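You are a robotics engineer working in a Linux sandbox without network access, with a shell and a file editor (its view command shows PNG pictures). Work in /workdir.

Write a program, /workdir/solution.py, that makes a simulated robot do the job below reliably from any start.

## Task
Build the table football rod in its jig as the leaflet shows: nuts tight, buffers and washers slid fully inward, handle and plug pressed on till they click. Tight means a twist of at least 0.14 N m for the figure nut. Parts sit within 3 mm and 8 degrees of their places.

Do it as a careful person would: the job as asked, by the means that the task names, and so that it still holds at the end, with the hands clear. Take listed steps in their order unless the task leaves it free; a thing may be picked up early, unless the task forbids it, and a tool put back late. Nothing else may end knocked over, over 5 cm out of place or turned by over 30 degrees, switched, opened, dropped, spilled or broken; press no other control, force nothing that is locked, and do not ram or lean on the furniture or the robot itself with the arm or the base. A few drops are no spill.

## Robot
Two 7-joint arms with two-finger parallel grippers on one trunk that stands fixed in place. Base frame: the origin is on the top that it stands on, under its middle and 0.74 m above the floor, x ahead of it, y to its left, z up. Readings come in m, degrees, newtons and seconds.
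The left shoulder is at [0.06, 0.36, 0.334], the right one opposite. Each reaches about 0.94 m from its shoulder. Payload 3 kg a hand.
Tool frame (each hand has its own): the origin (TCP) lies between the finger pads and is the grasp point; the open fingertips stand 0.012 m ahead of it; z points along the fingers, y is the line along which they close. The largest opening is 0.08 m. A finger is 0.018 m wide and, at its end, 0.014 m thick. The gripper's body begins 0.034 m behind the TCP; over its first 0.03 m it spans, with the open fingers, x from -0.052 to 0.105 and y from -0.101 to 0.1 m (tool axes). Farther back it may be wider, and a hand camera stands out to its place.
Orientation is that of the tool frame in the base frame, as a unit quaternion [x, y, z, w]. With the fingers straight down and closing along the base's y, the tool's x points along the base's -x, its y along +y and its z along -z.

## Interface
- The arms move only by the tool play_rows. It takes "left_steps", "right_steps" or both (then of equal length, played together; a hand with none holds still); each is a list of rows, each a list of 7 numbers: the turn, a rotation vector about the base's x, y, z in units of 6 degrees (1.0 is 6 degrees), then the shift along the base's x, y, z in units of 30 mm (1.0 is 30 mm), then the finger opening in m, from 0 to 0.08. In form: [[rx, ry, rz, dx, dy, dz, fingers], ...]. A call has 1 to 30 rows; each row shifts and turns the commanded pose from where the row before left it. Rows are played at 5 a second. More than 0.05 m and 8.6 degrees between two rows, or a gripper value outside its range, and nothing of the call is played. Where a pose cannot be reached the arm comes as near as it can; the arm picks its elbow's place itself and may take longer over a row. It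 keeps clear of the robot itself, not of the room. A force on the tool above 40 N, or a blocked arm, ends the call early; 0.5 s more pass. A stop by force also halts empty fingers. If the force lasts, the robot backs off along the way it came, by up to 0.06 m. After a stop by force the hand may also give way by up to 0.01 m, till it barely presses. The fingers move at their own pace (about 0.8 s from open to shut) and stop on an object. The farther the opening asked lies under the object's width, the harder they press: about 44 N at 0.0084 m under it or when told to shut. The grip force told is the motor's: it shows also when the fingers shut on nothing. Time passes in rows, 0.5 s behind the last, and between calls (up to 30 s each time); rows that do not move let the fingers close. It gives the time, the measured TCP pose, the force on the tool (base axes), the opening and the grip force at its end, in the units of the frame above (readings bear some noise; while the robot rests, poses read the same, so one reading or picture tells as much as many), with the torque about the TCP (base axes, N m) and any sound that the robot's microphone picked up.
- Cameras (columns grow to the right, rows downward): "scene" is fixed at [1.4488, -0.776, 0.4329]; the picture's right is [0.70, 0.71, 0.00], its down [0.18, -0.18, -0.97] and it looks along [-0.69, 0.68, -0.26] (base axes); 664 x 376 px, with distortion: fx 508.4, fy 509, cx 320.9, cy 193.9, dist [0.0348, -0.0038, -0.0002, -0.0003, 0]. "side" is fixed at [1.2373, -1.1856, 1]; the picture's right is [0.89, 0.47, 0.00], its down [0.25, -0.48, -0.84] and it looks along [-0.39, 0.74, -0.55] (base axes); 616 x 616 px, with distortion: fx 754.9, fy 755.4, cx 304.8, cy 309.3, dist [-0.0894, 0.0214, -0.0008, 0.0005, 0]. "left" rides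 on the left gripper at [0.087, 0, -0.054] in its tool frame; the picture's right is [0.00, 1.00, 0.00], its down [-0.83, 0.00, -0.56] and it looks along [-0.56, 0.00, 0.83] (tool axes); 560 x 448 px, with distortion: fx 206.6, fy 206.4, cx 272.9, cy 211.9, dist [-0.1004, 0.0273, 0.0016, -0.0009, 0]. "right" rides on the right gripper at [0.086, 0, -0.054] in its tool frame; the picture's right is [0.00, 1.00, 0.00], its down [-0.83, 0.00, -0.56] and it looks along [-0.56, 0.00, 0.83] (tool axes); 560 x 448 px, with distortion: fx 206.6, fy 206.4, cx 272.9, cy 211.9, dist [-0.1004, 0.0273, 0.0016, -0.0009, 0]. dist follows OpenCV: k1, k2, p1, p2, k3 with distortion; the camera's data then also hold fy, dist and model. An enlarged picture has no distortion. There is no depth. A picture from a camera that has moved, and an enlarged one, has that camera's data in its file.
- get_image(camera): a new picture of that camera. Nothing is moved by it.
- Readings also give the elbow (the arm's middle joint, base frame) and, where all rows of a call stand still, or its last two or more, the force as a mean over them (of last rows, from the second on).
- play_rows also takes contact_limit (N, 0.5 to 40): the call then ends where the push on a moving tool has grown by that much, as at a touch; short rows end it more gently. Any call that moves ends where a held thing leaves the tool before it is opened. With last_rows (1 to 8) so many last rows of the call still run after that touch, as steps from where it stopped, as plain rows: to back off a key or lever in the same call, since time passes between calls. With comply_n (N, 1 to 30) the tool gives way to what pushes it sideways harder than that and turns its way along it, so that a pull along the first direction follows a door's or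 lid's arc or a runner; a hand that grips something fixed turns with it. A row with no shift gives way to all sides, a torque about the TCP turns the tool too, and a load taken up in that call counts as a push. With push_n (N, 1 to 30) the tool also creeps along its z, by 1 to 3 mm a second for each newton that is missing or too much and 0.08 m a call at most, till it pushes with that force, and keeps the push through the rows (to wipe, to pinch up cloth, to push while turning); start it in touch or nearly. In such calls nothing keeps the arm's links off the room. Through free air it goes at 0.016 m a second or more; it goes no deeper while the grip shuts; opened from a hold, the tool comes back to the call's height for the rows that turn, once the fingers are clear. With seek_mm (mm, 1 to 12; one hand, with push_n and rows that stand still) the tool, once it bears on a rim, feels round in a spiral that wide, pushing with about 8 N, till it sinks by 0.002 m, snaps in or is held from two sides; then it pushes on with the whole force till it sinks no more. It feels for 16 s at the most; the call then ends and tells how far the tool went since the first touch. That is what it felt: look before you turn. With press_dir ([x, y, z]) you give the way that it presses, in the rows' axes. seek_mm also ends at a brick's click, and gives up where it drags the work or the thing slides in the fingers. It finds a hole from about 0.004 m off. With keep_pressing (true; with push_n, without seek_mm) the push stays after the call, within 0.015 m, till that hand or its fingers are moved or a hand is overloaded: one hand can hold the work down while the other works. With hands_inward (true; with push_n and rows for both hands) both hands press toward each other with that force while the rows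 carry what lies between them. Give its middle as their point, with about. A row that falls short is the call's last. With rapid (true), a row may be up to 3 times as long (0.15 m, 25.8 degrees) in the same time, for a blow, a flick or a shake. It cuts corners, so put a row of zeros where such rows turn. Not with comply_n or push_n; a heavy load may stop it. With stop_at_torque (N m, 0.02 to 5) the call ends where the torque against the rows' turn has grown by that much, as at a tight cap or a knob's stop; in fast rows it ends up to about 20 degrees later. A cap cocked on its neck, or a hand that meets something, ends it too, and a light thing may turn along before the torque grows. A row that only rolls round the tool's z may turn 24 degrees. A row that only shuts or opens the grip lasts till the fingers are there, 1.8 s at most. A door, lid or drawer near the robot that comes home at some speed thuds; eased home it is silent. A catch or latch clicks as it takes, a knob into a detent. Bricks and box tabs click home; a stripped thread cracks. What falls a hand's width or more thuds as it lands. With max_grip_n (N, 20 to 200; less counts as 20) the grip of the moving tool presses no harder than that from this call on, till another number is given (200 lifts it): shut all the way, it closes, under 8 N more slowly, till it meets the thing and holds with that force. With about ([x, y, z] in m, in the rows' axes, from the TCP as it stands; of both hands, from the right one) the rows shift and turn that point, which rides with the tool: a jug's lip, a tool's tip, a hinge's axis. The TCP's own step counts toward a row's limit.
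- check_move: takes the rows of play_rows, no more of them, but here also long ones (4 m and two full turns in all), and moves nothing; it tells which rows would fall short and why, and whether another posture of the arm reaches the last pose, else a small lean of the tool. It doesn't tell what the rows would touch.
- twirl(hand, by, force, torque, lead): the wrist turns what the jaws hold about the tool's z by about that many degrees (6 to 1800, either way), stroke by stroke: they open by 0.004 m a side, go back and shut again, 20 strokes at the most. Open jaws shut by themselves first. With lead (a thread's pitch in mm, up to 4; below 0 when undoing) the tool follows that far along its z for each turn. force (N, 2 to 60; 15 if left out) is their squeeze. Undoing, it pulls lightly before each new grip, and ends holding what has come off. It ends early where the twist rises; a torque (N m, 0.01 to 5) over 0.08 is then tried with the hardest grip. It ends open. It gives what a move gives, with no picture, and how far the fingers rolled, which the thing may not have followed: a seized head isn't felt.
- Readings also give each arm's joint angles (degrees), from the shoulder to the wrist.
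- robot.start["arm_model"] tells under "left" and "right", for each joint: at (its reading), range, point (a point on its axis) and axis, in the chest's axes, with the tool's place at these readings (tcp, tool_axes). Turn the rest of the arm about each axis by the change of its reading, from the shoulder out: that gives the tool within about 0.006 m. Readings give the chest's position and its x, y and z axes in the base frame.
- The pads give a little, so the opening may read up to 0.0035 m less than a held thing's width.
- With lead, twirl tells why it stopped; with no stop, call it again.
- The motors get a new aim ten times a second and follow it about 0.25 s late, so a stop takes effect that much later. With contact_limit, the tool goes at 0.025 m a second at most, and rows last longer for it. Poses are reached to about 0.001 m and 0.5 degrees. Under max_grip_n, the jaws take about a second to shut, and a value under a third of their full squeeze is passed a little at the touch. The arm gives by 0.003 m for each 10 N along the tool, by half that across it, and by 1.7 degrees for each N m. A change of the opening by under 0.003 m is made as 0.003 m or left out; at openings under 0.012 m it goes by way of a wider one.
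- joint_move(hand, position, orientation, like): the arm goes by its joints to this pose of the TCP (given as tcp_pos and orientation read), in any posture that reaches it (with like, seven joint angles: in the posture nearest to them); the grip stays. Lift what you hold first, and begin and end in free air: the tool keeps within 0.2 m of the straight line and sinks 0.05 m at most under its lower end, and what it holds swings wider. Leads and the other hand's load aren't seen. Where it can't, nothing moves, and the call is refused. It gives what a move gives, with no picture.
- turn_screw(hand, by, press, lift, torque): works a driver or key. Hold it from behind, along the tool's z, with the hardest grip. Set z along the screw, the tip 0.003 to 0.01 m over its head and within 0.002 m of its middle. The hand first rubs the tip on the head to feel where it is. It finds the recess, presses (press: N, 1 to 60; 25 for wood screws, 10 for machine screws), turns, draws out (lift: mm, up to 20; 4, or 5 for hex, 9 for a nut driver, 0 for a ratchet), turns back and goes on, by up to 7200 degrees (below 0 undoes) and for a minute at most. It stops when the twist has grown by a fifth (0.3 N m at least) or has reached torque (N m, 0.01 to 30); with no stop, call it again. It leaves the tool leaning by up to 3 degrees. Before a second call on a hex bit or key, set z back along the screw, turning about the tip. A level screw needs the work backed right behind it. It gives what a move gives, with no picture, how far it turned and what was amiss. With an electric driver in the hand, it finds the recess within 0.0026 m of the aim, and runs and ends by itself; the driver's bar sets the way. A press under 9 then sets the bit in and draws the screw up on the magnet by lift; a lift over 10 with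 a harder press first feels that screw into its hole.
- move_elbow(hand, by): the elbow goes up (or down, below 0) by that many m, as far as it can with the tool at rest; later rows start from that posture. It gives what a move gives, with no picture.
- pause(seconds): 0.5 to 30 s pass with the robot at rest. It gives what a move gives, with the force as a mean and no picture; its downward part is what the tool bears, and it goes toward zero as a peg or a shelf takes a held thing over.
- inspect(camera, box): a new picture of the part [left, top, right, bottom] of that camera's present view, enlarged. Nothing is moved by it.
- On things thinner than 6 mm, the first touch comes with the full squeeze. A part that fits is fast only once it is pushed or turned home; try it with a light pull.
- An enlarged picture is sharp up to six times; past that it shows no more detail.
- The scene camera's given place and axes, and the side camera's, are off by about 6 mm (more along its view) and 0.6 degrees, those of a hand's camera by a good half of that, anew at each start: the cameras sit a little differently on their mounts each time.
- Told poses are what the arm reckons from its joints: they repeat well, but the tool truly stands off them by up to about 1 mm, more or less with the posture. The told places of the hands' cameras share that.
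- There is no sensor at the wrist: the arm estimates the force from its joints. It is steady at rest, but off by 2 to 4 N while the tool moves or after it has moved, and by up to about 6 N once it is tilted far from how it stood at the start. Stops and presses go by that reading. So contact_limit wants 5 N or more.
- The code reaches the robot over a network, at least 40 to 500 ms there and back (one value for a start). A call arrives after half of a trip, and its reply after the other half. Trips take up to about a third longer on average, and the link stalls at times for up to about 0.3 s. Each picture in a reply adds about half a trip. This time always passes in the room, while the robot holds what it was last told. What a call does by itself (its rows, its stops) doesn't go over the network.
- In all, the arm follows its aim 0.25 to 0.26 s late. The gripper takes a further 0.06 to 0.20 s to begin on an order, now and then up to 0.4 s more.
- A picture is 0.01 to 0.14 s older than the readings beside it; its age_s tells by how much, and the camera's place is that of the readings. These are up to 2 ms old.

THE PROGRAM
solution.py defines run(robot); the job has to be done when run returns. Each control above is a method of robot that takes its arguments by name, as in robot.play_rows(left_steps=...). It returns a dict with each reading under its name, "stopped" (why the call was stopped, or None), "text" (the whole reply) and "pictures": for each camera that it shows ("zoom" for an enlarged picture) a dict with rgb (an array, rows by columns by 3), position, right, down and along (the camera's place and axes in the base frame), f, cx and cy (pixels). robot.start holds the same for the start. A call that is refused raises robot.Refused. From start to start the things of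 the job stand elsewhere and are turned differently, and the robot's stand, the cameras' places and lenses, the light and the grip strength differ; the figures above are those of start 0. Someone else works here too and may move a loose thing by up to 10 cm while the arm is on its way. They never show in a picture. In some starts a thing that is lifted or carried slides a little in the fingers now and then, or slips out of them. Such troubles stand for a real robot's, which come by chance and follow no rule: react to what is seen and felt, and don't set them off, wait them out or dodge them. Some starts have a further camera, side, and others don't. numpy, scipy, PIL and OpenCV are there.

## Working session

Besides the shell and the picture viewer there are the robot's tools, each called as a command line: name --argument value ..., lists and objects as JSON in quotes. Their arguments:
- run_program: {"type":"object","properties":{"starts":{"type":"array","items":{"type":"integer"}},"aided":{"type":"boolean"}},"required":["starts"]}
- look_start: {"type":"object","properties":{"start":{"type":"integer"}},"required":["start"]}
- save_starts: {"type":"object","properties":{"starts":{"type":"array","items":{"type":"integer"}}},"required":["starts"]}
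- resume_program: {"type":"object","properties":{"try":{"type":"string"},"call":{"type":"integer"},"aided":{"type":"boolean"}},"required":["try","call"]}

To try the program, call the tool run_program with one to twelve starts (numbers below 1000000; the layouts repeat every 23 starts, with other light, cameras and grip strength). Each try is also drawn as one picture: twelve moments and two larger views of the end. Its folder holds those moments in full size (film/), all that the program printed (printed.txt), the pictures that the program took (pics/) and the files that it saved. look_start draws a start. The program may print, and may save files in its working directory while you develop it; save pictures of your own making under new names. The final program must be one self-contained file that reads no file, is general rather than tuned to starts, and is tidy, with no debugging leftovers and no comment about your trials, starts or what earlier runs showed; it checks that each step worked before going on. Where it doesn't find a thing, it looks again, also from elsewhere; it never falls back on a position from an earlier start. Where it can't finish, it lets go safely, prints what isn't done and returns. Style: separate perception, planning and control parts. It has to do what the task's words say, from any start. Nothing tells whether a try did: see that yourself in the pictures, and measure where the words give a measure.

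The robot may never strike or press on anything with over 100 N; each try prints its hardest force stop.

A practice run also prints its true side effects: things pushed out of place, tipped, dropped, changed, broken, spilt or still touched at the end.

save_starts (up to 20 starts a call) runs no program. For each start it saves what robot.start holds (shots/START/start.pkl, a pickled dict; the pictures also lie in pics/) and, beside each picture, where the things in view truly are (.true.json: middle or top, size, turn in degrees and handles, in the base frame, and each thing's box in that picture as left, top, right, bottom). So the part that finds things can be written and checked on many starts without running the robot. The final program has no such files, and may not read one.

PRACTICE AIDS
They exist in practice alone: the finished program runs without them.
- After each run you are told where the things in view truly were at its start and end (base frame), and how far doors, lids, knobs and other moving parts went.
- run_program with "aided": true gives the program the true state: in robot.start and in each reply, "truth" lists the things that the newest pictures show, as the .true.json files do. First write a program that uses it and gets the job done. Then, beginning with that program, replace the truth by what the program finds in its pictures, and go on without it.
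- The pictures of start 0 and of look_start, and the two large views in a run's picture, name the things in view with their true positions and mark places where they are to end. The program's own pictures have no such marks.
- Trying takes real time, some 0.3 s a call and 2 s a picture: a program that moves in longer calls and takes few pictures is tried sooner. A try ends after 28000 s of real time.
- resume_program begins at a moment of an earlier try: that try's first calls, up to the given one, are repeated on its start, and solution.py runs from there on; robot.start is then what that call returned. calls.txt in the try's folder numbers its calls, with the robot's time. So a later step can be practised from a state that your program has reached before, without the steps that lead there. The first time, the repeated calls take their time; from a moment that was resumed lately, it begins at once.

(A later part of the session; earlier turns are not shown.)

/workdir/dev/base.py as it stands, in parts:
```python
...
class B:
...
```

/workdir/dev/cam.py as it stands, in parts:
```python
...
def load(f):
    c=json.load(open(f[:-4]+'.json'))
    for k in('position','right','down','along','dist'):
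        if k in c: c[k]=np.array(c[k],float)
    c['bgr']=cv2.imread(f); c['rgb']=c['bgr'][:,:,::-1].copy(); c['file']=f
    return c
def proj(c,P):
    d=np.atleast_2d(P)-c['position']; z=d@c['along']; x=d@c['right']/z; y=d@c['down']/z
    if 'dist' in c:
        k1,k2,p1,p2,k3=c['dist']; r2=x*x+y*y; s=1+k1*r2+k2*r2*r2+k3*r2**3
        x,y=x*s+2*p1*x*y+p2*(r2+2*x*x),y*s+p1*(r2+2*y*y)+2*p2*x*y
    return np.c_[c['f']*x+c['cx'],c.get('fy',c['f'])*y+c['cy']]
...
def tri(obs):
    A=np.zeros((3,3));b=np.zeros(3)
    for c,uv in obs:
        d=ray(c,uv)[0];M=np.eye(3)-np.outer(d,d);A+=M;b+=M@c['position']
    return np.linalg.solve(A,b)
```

View /workdir/m.png

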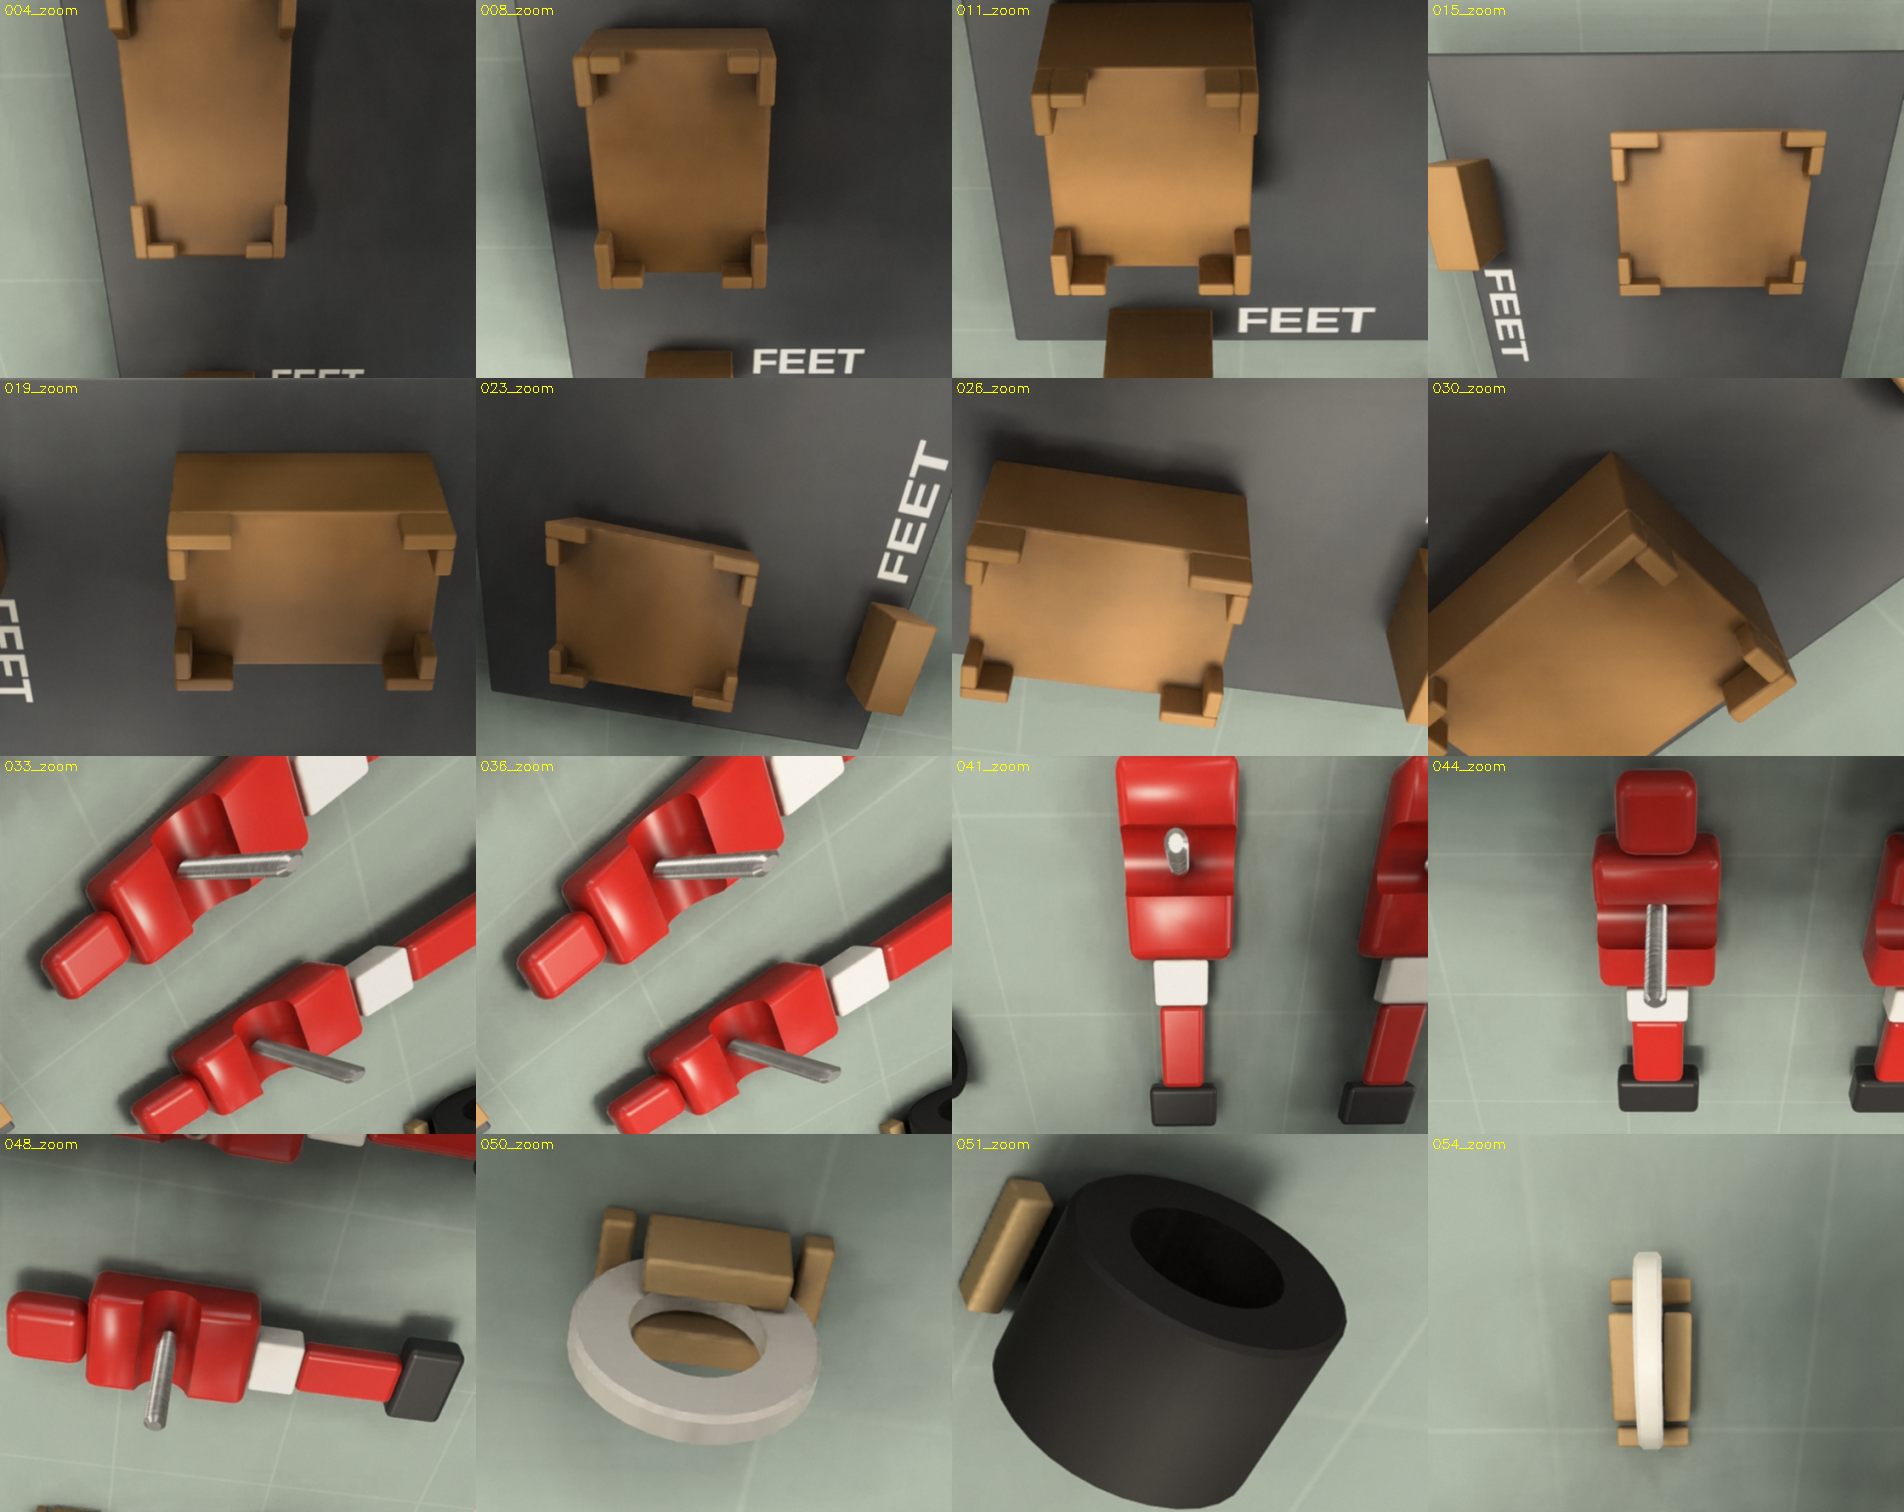

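View /workdir/m2.png

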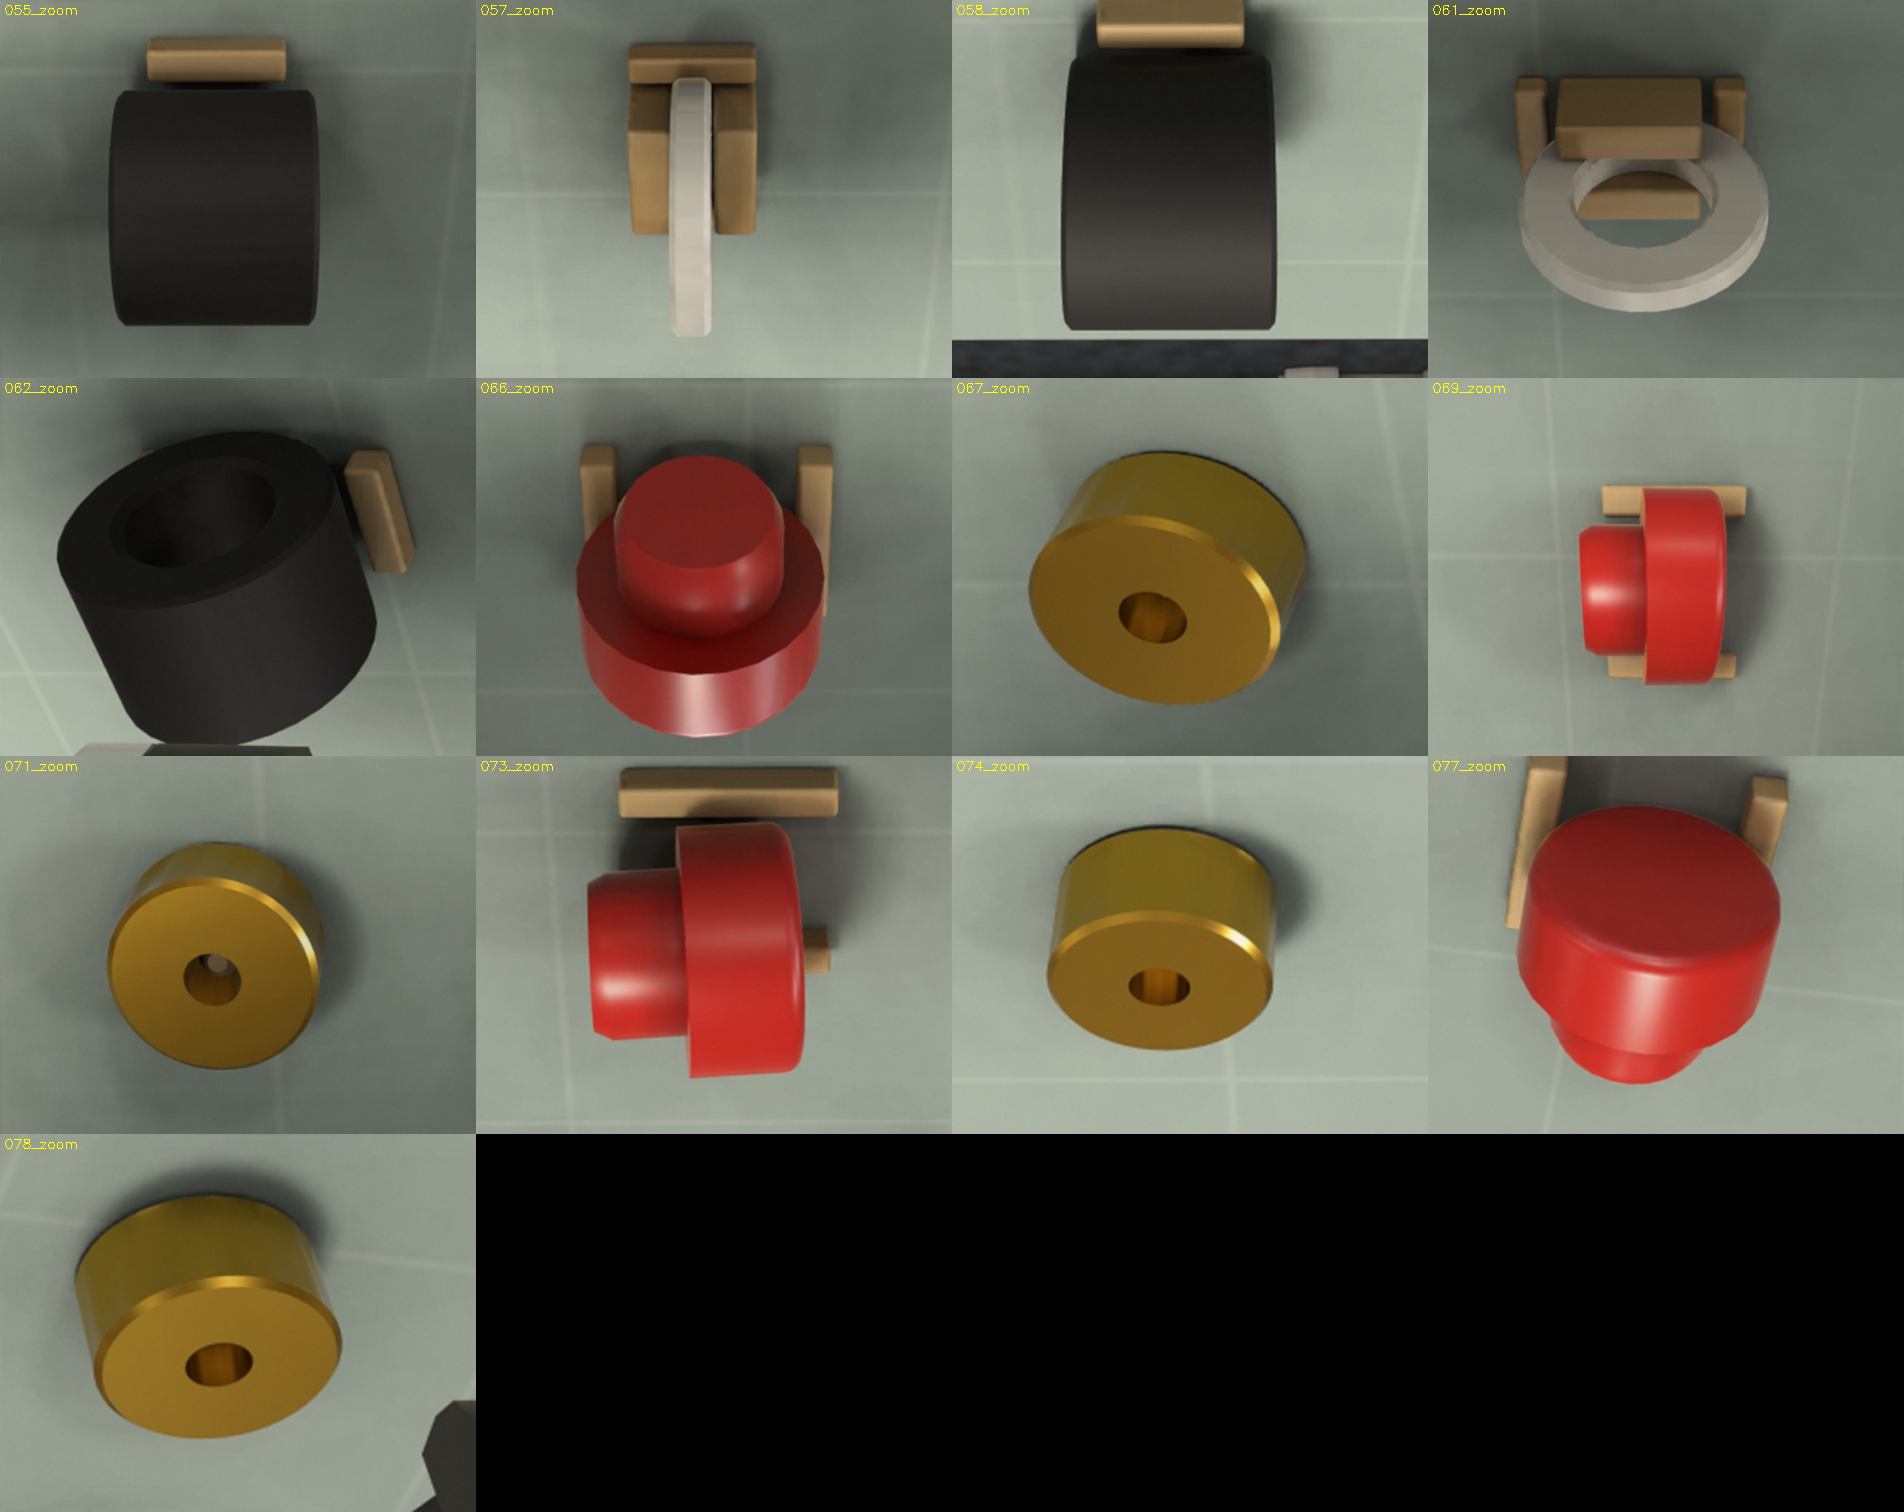

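View /workdir/m3.png

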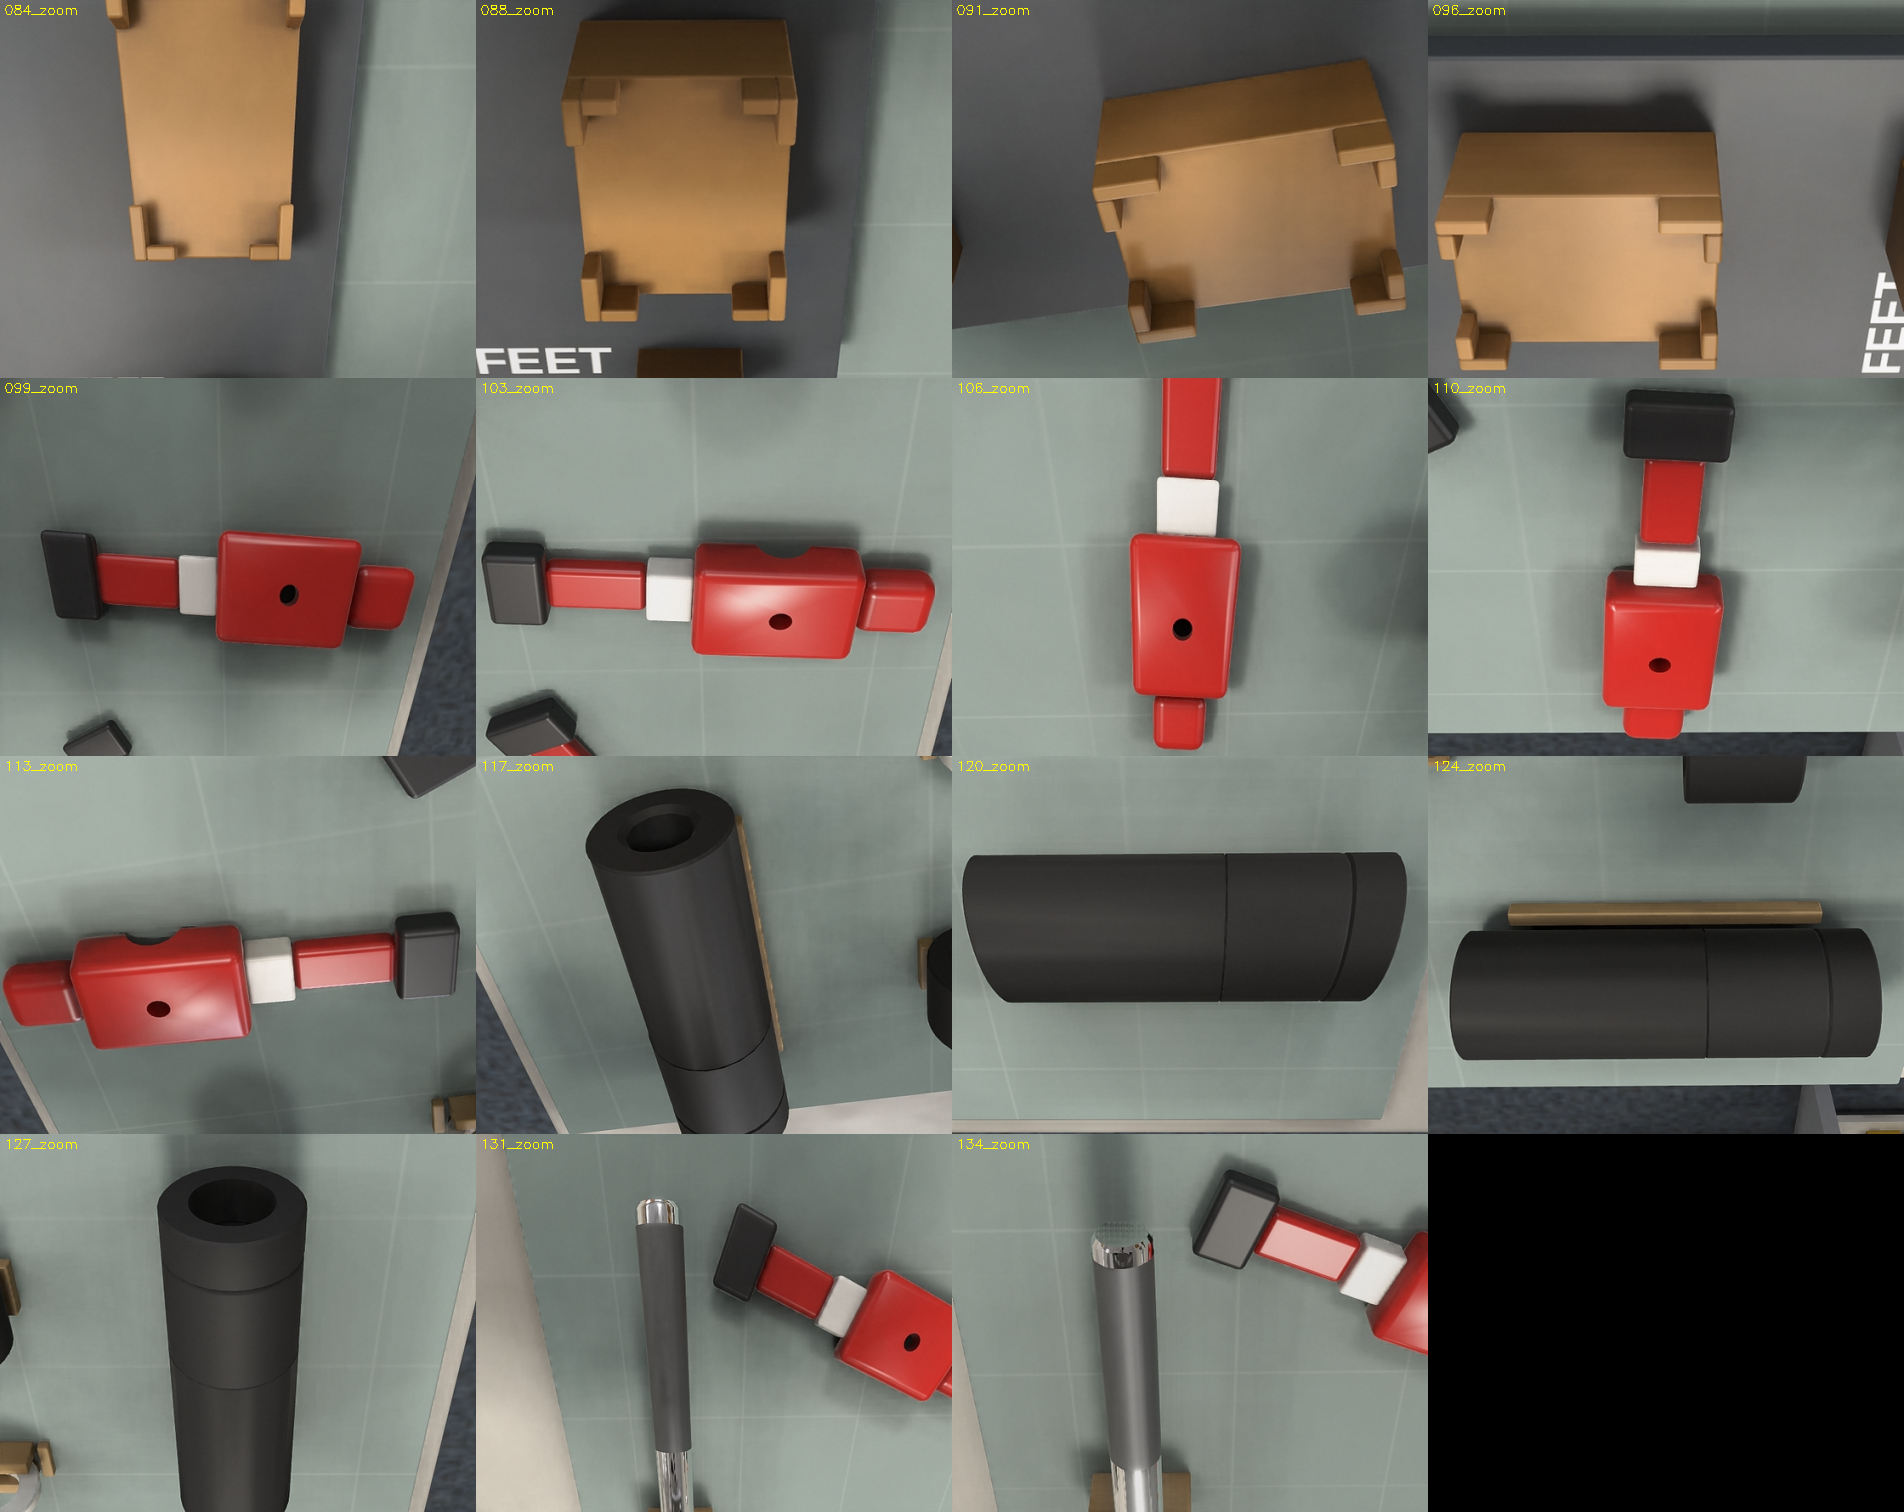

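```bash
cd /workdir; cat > dev/b1.py <<'E'
import sys,re,pickle;sys.path.insert(0,'dev')
from cam import *
from scipy.optimize import least_squares
D=glob.glob('runs/006*')[0]
lines=[l for l in open(D+'/printed.txt') if l.startswith('view')]
full=sorted(glob.glob(D+'/pics/*_right.png'))[1:]
for l,f in list(zip(lines,full))[:13]:
    m=re.findall(r'\[[^\]]*\]',l); p=np.array(eval(m[1])); R=Rot.from_quat(eval(m[2])).as_matrix(); c=load(f)
    A=np.c_[c['right'],c['down'],c['along']]
    print(l[:40],p,np.round(R.T@(c['position']-p)*1000,2),np.round(Rot.from_matrix(R.T@A).as_euler('zyx',degrees=True),2))
for s in range(8):
  d=pickle.load(open(f'shots/{s}/start.pkl','rb'))
  for h in('left','right'):
    c=d['pictures'][h];p=np.array(d[h+'_tcp_pos']);R=Rot.from_quat(d[h+'_orientation']).as_matrix();A=np.c_[c['right'],c['down'],c['along']]
    print(s,h,np.round(R.T@(c['position']-p)*1000,2),np.round(Rot.from_matrix(R.T@A).as_euler('zyx',degrees=True),2),c['f'],c['cx'],c['cy'])
obs={8:[(98,58),(299,56),(124,288),(290,288)],11:[(81,98),(306,96),(104,294),(298,294)],15:[(398,132),(374,293),(183,134),(192,295)],19:[(456,160),(434,312),(167,160),(177,312)],23:[(74,305),(70,144),(255,334),(283,185)],26:[(9,318),(15,167),(264,348),(300,206)]}
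C={k:load(D+f'/pics/{k:03d}_zoom.png') for k in obs}
def corr(c,x):
    A=np.c_[c['right'],c['down'],c['along']]; B=A@Rot.from_rotvec(x[3:6]).as_matrix()
    return dict(c,position=c['position']+A@x[:3],right=B[:,0],down=B[:,1],along=B[:,2])
def res(x):
    P=x[6:].reshape(4,3)
    return np.r_[np.concatenate([(proj(corr(C[k],x),P)-(np.array(o)+.5)/0.85+.5).ravel() for k,o in obs.items()]),x[:3]/0.003,x[3:6]/0.005]
P0=[tri([(C[k],np.array(obs[k][i])/0.85) for k in obs]) for i in range(4)]
r=least_squares(res,np.r_[np.zeros(6),np.ravel(P0)],x_scale=1e-3)
print(np.round(r.x[:3]*1e3,2),np.degrees(r.x[3:6]),np.round(r.x[6:].reshape(4,3)*1e3,2),np.round(r.fun,1))
E
python3 dev/b1.py
```

```text
view [0.47, -0.15, 0.035] 0 0 t 4.4 [0.5 [ 0.5571 -0.1497  0.1198] [ 87.9    0.51 -53.1 ] [ 90.   -34.15   0.13]
view [0.47, -0.15, 0.035] 0 25 t 7.1 [0. [ 0.492  -0.1504  0.1201] [ 87.51   0.79 -52.93] [ 90.07 -34.13   0.11]
view [0.47, -0.15, 0.035] 0 45 t 9.8 [0. [ 0.4177 -0.1502  0.1201] [ 87.6    0.51 -52.68] [ 9.008e+01 -3.413e+01  4.000e-02]
view [0.47, -0.15, 0.035] 90 10 t 14.5 [ [ 0.4706 -0.0877  0.1199] [ 86.13   1.   -53.42] [ 9.007e+01 -3.413e+01 -9.000e-02]
view [0.47, -0.15, 0.035] 90 40 t 17.4 [ [ 0.4703 -0.1794  0.1197] [ 85.88   0.92 -53.18] [ 9.005e+01 -3.411e+01  1.000e-02]
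view [0.47, -0.15, 0.035] -80 10 t 24.1  [ 0.4812 -0.2126  0.1203] [ 87.6   -0.72 -52.84] [ 9.007e+01 -3.429e+01  6.000e-02]
view [0.47, -0.15, 0.035] -80 40 t 27.0  [ 0.4646 -0.1206  0.1195] [ 87.27  -0.63 -53.34] [ 90.04 -34.25   0.14]
view [0.47, -0.15, 0.035] 170 20 t 30.9  [ 0.4495 -0.1317  0.1204] [ 86.26  -1.07 -52.78] [ 8.998e+01 -3.430e+01 -3.000e-02]
view [0.62, -0.225, 0.02] 90 5 t 33.0 [0 [ 0.4495 -0.132   0.1202] [ 86.46  -1.06 -52.98] [ 9.015e+01 -3.432e+01  7.000e-02]
view [0.62, -0.225, 0.02] 90 45 t 35.0 [ [ 0.4495 -0.132   0.1202] [ 86.46  -1.06 -52.98] [ 9.015e+01 -3.432e+01  7.000e-02]
view [0.62, -0.225, 0.02] 0 0 t 40.7 [0. [ 0.7059 -0.2256  0.0999] [ 87.52   0.86 -52.67] [ 9.009e+01 -3.419e+01  9.000e-02]
view [0.62, -0.225, 0.02] 0 45 t 43.9 [0 [ 0.5731 -0.2248  0.0989] [ 8.74e+01  4.00e-02 -5.29e+01] [ 9.006e+01 -3.415e+01  3.000e-02]
view [0.62, -0.225, 0.02] -80 40 t 48.4  [ 0.6167 -0.1999  0.0999] [ 87.26  -1.05 -53.07] [ 9.005e+01 -3.427e+01  9.000e-02]
0 left [ 85.7  -0.5 -53.7] [ 90.03 -34.13   0.11] 206.6 272.9 211.9
0 right [ 87.6    0.58 -52.9 ] [ 90.13 -34.13   0.19] 206.6 272.9 211.9
1 left [ 87.3   1.3 -53.7] [ 8.999e+01 -3.422e+01  5.000e-02] 206.6 272.9 211.9
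1 right [ 86.4   -1.37 -52.9 ] [ 8.994e+01 -3.426e+01 -3.000e-02] 206.6 272.9 211.9
2 left [ 87.4   1.4 -53.7] [ 8.990e+01 -3.422e+01 -5.000e-02] 206.6 272.9 211.9
2 right [ 86.5  -1.4 -52.9] [ 89.93 -34.26   0.  ] 206.6 272.9 211.9
3 left [ 88.1    0.92 -53.7 ] [ 8.994e+01 -3.426e+01 -6.000e-02] 206.6 272.9 211.9
3 right [ 85.4  -1.4 -52.6] [ 9.001e+01 -3.426e+01 -1.000e-02] 206.6 272.9 211.9
4 left [ 85.9  -0.9 -53.7] [ 9.001e+01 -3.420e+01 -1.000e-02] 206.6 272.9 211.9
4 right [ 86.9   1.2 -53.1] [ 9.004e+01 -3.426e+01  4.000e-02] 206.6 272.9 211.9
5 left [ 87.6   -1.58 -53.6 ] [ 89.86 -34.19  -0.1 ] 206.6 272.9 211.9
5 right [ 85.4   1.2 -52.9] [ 8.993e+01 -3.420e+01 -5.000e-02] 206.6 272.9 211.9
6 left [ 85.7   0.7 -53.5] [ 90.07 -34.16   0.16] 206.6 272.9 211.9
6 right [ 87.69  -0.7  -52.88] [ 90.04 -34.15   0.1 ] 206.6 272.9 211.9
7 left [ 86.49   1.4  -53.97] [ 8.999e+01 -3.416e+01  1.000e-02] 206.6 272.9 211.9
7 right [ 86.79  -1.3  -53.07] [ 9.004e+01 -3.416e+01 -2.000e-02] 206.6 272.9 211.9
[ 3.17 -3.15  0.71] [-0.16507057 -0.23840391 -0.01438009] [[ 430.16 -172.32   45.4 ]
 [ 429.86 -135.99   45.17]
 [ 478.72 -172.28   44.98]
 [ 478.52 -135.72   44.98]] [-1.2  0.2  0.3 -0.2 -0.2  0.5 -1.  -0.1 -0.1  0.5  0.1  0.2  1.3  2.4
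  0.4  2.2  0.8  0.7  0.2  0.6 -0.8 -0.1  0.9  0.3  0.4 -0.2 -1.1 -0.8
  1.1 -1.9  0.6 -0.9  0.8 -0.9 -0.9  0.2  0.8 -0.4  0.8  0.6  0.2 -0.5
 -0.2  0.2 -2.1 -0.8 -0.6 -1.5  1.1 -1.   0.2 -0.6 -0.8 -0.1]
```

```bash
cd /workdir; cat > dev/fit.py <<'E'
from cam import *
from scipy.optimize import least_squares
import itertools
def pose(p=(0,0,0),R=np.eye(3)):
    T=np.eye(4);T[:3,:3]=R;T[:3,3]=p;return T
def twist(x): return pose(x[:3],Rot.from_rotvec(x[3:6]).as_matrix())
def apply(T,P): return P@T[:3,:3].T+T[:3,3]
def campose(c):
    A=np.c_[c['right'],c['down'],c['along']];U,_,V=np.linalg.svd(A);return pose(c['position'],U@V)
_oct=np.array([v for v in itertools.product(range(4),repeat=3) if sum(v)==3],float);_oct/=np.linalg.norm(_oct,axis=1,keepdims=True)
_sg=np.array(list(itertools.product((-1,1),repeat=3)),float)
def box(x,y,z,r=0.3):
    lo=np.array([min(x),min(y),min(z)]);hi=np.array([max(x),max(y),max(z)])
    return ((lo+hi)/2+_sg[:,None]*((hi-lo)/2-r+r*_oct)).reshape(-1,3)/1000
def lathe(profile,n=48,at=(0,0,0),axis=2):
    a=np.arange(n)*2*np.pi/n
    P=np.vstack([np.c_[r*np.cos(a),r*np.sin(a),np.full(n,h)] for r,h in profile])
    return (np.roll(P,axis-2,axis=1)+at)/1000
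def pix(c,Q):
    x=Q[:,0]/Q[:,2];y=Q[:,1]/Q[:,2]
    if 'dist' in c:
        k1,k2,p1,p2,k3=c['dist']; r2=x*x+y*y; s=1+k1*r2+k2*r2*r2+k3*r2**3
        x,y=x*s+2*p1*x*y+p2*(r2+2*x*x),y*s+p1*(r2+2*y*y)+2*p2*x*y
    return np.c_[c['f']*x+c['cx'],c.get('fy',c['f'])*y+c['cy']]
CUES={'red':(1,-1,0),'wood':(1,0,-1),'brass':(.5,.5,-1),'dark':(-.33,-.33,-.33),'light':(.33,.33,.33),'white':(1.5,-2,1),}
def cue(c,name):
    if ('cue',name) not in c:
        c['cue',name]=cv2.GaussianBlur(c['rgb'].astype(np.float32)@np.array(CUES[name],np.float32),(0,0),1.0)
    return c['cue',name]
def inside(h,q):
    e=np.roll(h,-1,0)-h;L=np.linalg.norm(e,axis=1);k=L>1e-6;n=np.c_[e[k,1],-e[k,0]]/L[k,None]
    return -((q[:,None]-h[k])*n).sum(2).max(1)
def samples(c,solids,cues,step=4,margin=1.5):
    """solids: camera-frame vertex arrays"""
    H=[];out=[]
    for Q in solids:
        u=pix(c,Q);i=cv2.convexHull(u.astype(np.float32),returnPoints=False)[:,0];H.append((i,u[i]))
    off=np.cumsum([0]+[len(Q) for Q in solids]);h,w=c['rgb'].shape[:2]
    for k,(i,u) in enumerate(H):
        if cues[k] is None: continue
        e=np.roll(u,-1,0)-u;L=np.linalg.norm(e,axis=1);S=np.r_[0,np.cumsum(L)]
        s=np.arange(step/2,S[-1],step);j=np.searchsorted(S,s,side='right')-1;t=(s-S[j])/L[j]
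        q=u[j]+e[j]*t[:,None];n=np.c_[e[j,1],-e[j,0]]/L[j,None]
        ok=(q[:,0]>3)&(q[:,0]<w-4)&(q[:,1]>3)&(q[:,1]<h-4)
        for m,(_,v) in enumerate(H):
            if m!=k: ok&=inside(v,q+n*margin*2)<-(margin if cues[m]==cues[k] else 2*margin)
        out.append((cues[k],off[k]+i[j][ok],off[k]+np.roll(i,-1)[j][ok],t[ok],n[ok]))
    return out
def points(V,a,b,t):
    A=V[a];B=V[b];t=t*A[:,2]/(t*A[:,2]+(1-t)*B[:,2]);return A+(B-A)*t[:,None]
def measure(c,name,q,n,reach,minstep=1.5):
    s=np.arange(-reach-1,reach+1.01,0.5);m=(q[:,None]+n[:,None]*s[:,None]).astype(np.float32)
    p=cv2.remap(cue(c,name),m[...,0],m[...,1],cv2.INTER_LINEAR,borderMode=cv2.BORDER_REPLICATE)
    g=(p[:,:-4]-p[:,4:])/2;s=s[2:-2]
    j=np.argmax(g*(1-0.4*(s/reach)**2),1);r=np.arange(len(q));j=np.clip(j,1,len(s)-2)
    for _ in range(3): j=np.clip(j+(g[r,j+1]>g[r,j])-(g[r,j-1]>g[r,j]).astype(int),1,len(s)-2)
    l,mid,rr=g[r,j-1],g[r,j],g[r,j+1];ok=(mid>minstep)&(mid>=l)&(mid>=rr)
    return s[j]+0.25*(l-rr)/np.minimum(l-2*mid+rr,-1e-6),ok
def fit(views,model,x0,sig,reach=(12,6,3,3),draw=None,verbose=False):
    """model(x,k)->(camera frame solids,cues)"""
    x0=np.array(x0,float);x=x0.copy();sig=np.array(sig,float)
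    for R in reach:
        M=[]
        for k,c in enumerate(views):
            S,cu=model(x,k);V=np.vstack(S);G=[]
            for name,a,b,t,n in samples(c,S,cu):
                if not len(a): continue
                q=pix(c,points(V,a,b,t));d,ok=measure(c,name,q,n,R);G.append((a[ok],b[ok],t[ok],n[ok],(q+n*d[:,None])[ok]))
            M.append([np.concatenate(z) for z in zip(*G)])
        def res(y,split=False):
            r=[((pix(c,points(np.vstack(model(x0+y*sig,k)[0]),a,b,t))-q)*n).sum(1) for k,(c,(a,b,t,n,q)) in enumerate(zip(views,M))]
            return r if split else np.concatenate(r)
        y=(x-x0)/sig
        for it in range(2):
            r=res(y);J=np.array([(res(y+1e-3*e)-r)/1e-3 for e in np.eye(len(y))]).T;d=np.zeros(len(y))
            for _ in range(8):
                w=0.1/(1+((r+J@d)/max(R/4,0.7))**2);A=J.T@(J*w[:,None])+np.eye(len(y));d=-np.linalg.solve(A,J.T@(w*r)+y)
            y=y+d
        x=x0+y*sig
    rs=res(y,True)
    if verbose: print('rms/med',[(len(r),round(float(np.median(abs(r))),2)) for r in rs])
    if draw:
        T=[]
        for k,(c,(a,b,t,n,q)) in enumerate(zip(views,M)):
            im=c['bgr'].copy();p=pix(c,points(np.vstack(model(x,k)[0]),a,b,t))
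            for pp,qq,r in zip(p,q,rs[k]): cv2.circle(im,tuple(np.round(pp*16).astype(int)),14,(0,255,0) if abs(r)<1 else (255,0,255),-1,cv2.LINE_AA,4)
            T.append(cv2.resize(im,(560,448)))
        while len(T)%3: T.append(T[0]*0)
        cv2.imwrite(draw,np.vstack([np.hstack(T[i:i+3]) for i in range(0,len(T),3)]))
    return x,np.sqrt(np.diag(np.linalg.inv(A)))*sig
E
cat > dev/b2.py <<'E'
import sys;sys.path.insert(0,'dev')
from fit import *
D=glob.glob('runs/006*')[0]
def nest(d):
    L,W,H,Ht,a,b,th=d
    S=[box((-L,L),(-W,W),(-H,0))]
    for sx in(-1,1):
        for sy in(-1,1):
            S+=[box((sx*L,sx*(L-a)),(sy*W,sy*(W-th)),(-1,Ht)),box((sx*L,sx*(L-th)),(sy*(W-th),sy*(W-b)),(-1,Ht))]
    return S
for ks,p0,m0,out in(((4,8,11,15,19,23,26,30),[.4543,-.1541,.039],[.0032,-.0032,.0007,-.0029,-.004,0],'m.png'),((84,88,91,96),[.4543,.155,.039],[0]*6,'m2.png')):
    V=[load(D+f'/pics/{k:03d}_zoom.png') for k in ks]
    def model(x,k):
        T=np.linalg.inv(campose(V[k])@twist(x[:6]))@twist(x[6:12]);S=nest(x[12:]);return [apply(T,s) for s in S],['wood']*len(S)
    x,s=fit(V,model,m0+p0+[0,0,0]+[24.5,18.5,22,6,11,10,3],[.003]*3+[.005]*3+[.005]*3+[.002,.002,.02]+([1]*7 if out=='m.png' else [.2]*7),reach=(40,30,20,10,5,3,3) if out!='m.png' else (10,5,3,3),draw=out,verbose=True)
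    np.set_printoptions(suppress=True,precision=3,linewidth=200)
    print(x[:3]*1e3,np.degrees(x[3:6]),x[6:9]*1e3,np.degrees(x[9:12]),x[12:]);print(s[:3]*1e3,np.degrees(s[3:6]),s[6:9]*1e3,s[12:])
    np.save(out[:-4]+'_mount.npy',x[:6])
E
time python3 dev/b2.py
```

```text
rms/med [(195, 0.19), (264, 0.4), (193, 0.37), (220, 0.16), (306, 0.16), (214, 0.33), (307, 0.22), (73, 2.76)]
[ 2.74  -3.65   2.041] [-0.052 -0.033  0.089] [ 454.402 -154.158   36.858] [-0.01   0.014  0.09 ] [24.428 18.407 19.756  7.    10.902  9.543  2.821]
[0.273 1.387 2.012] [0.089 0.097 0.068] [0.029 0.029 2.445] [0.03  0.034 0.141 0.116 0.132 0.122 0.303]
rms/med [(5, 0.53), (20, 0.47), (275, 0.3), (55, 0.34)]
[1.018 3.636 4.295] [-0.134  0.021  0.08 ] [457.279 152.659  43.243] [-0.006 -0.001  0.245] [24.805 18.494 21.929  5.974 11.029  9.964  3.007]
[0.624 1.566 2.15 ] [0.26  0.208 0.213] [0.084 0.097 2.624] [0.078 0.103 0.178 0.174 0.154 0.165 0.195]
real	0m1.624s
user	0m1.595s
sys	0m0.115s
```

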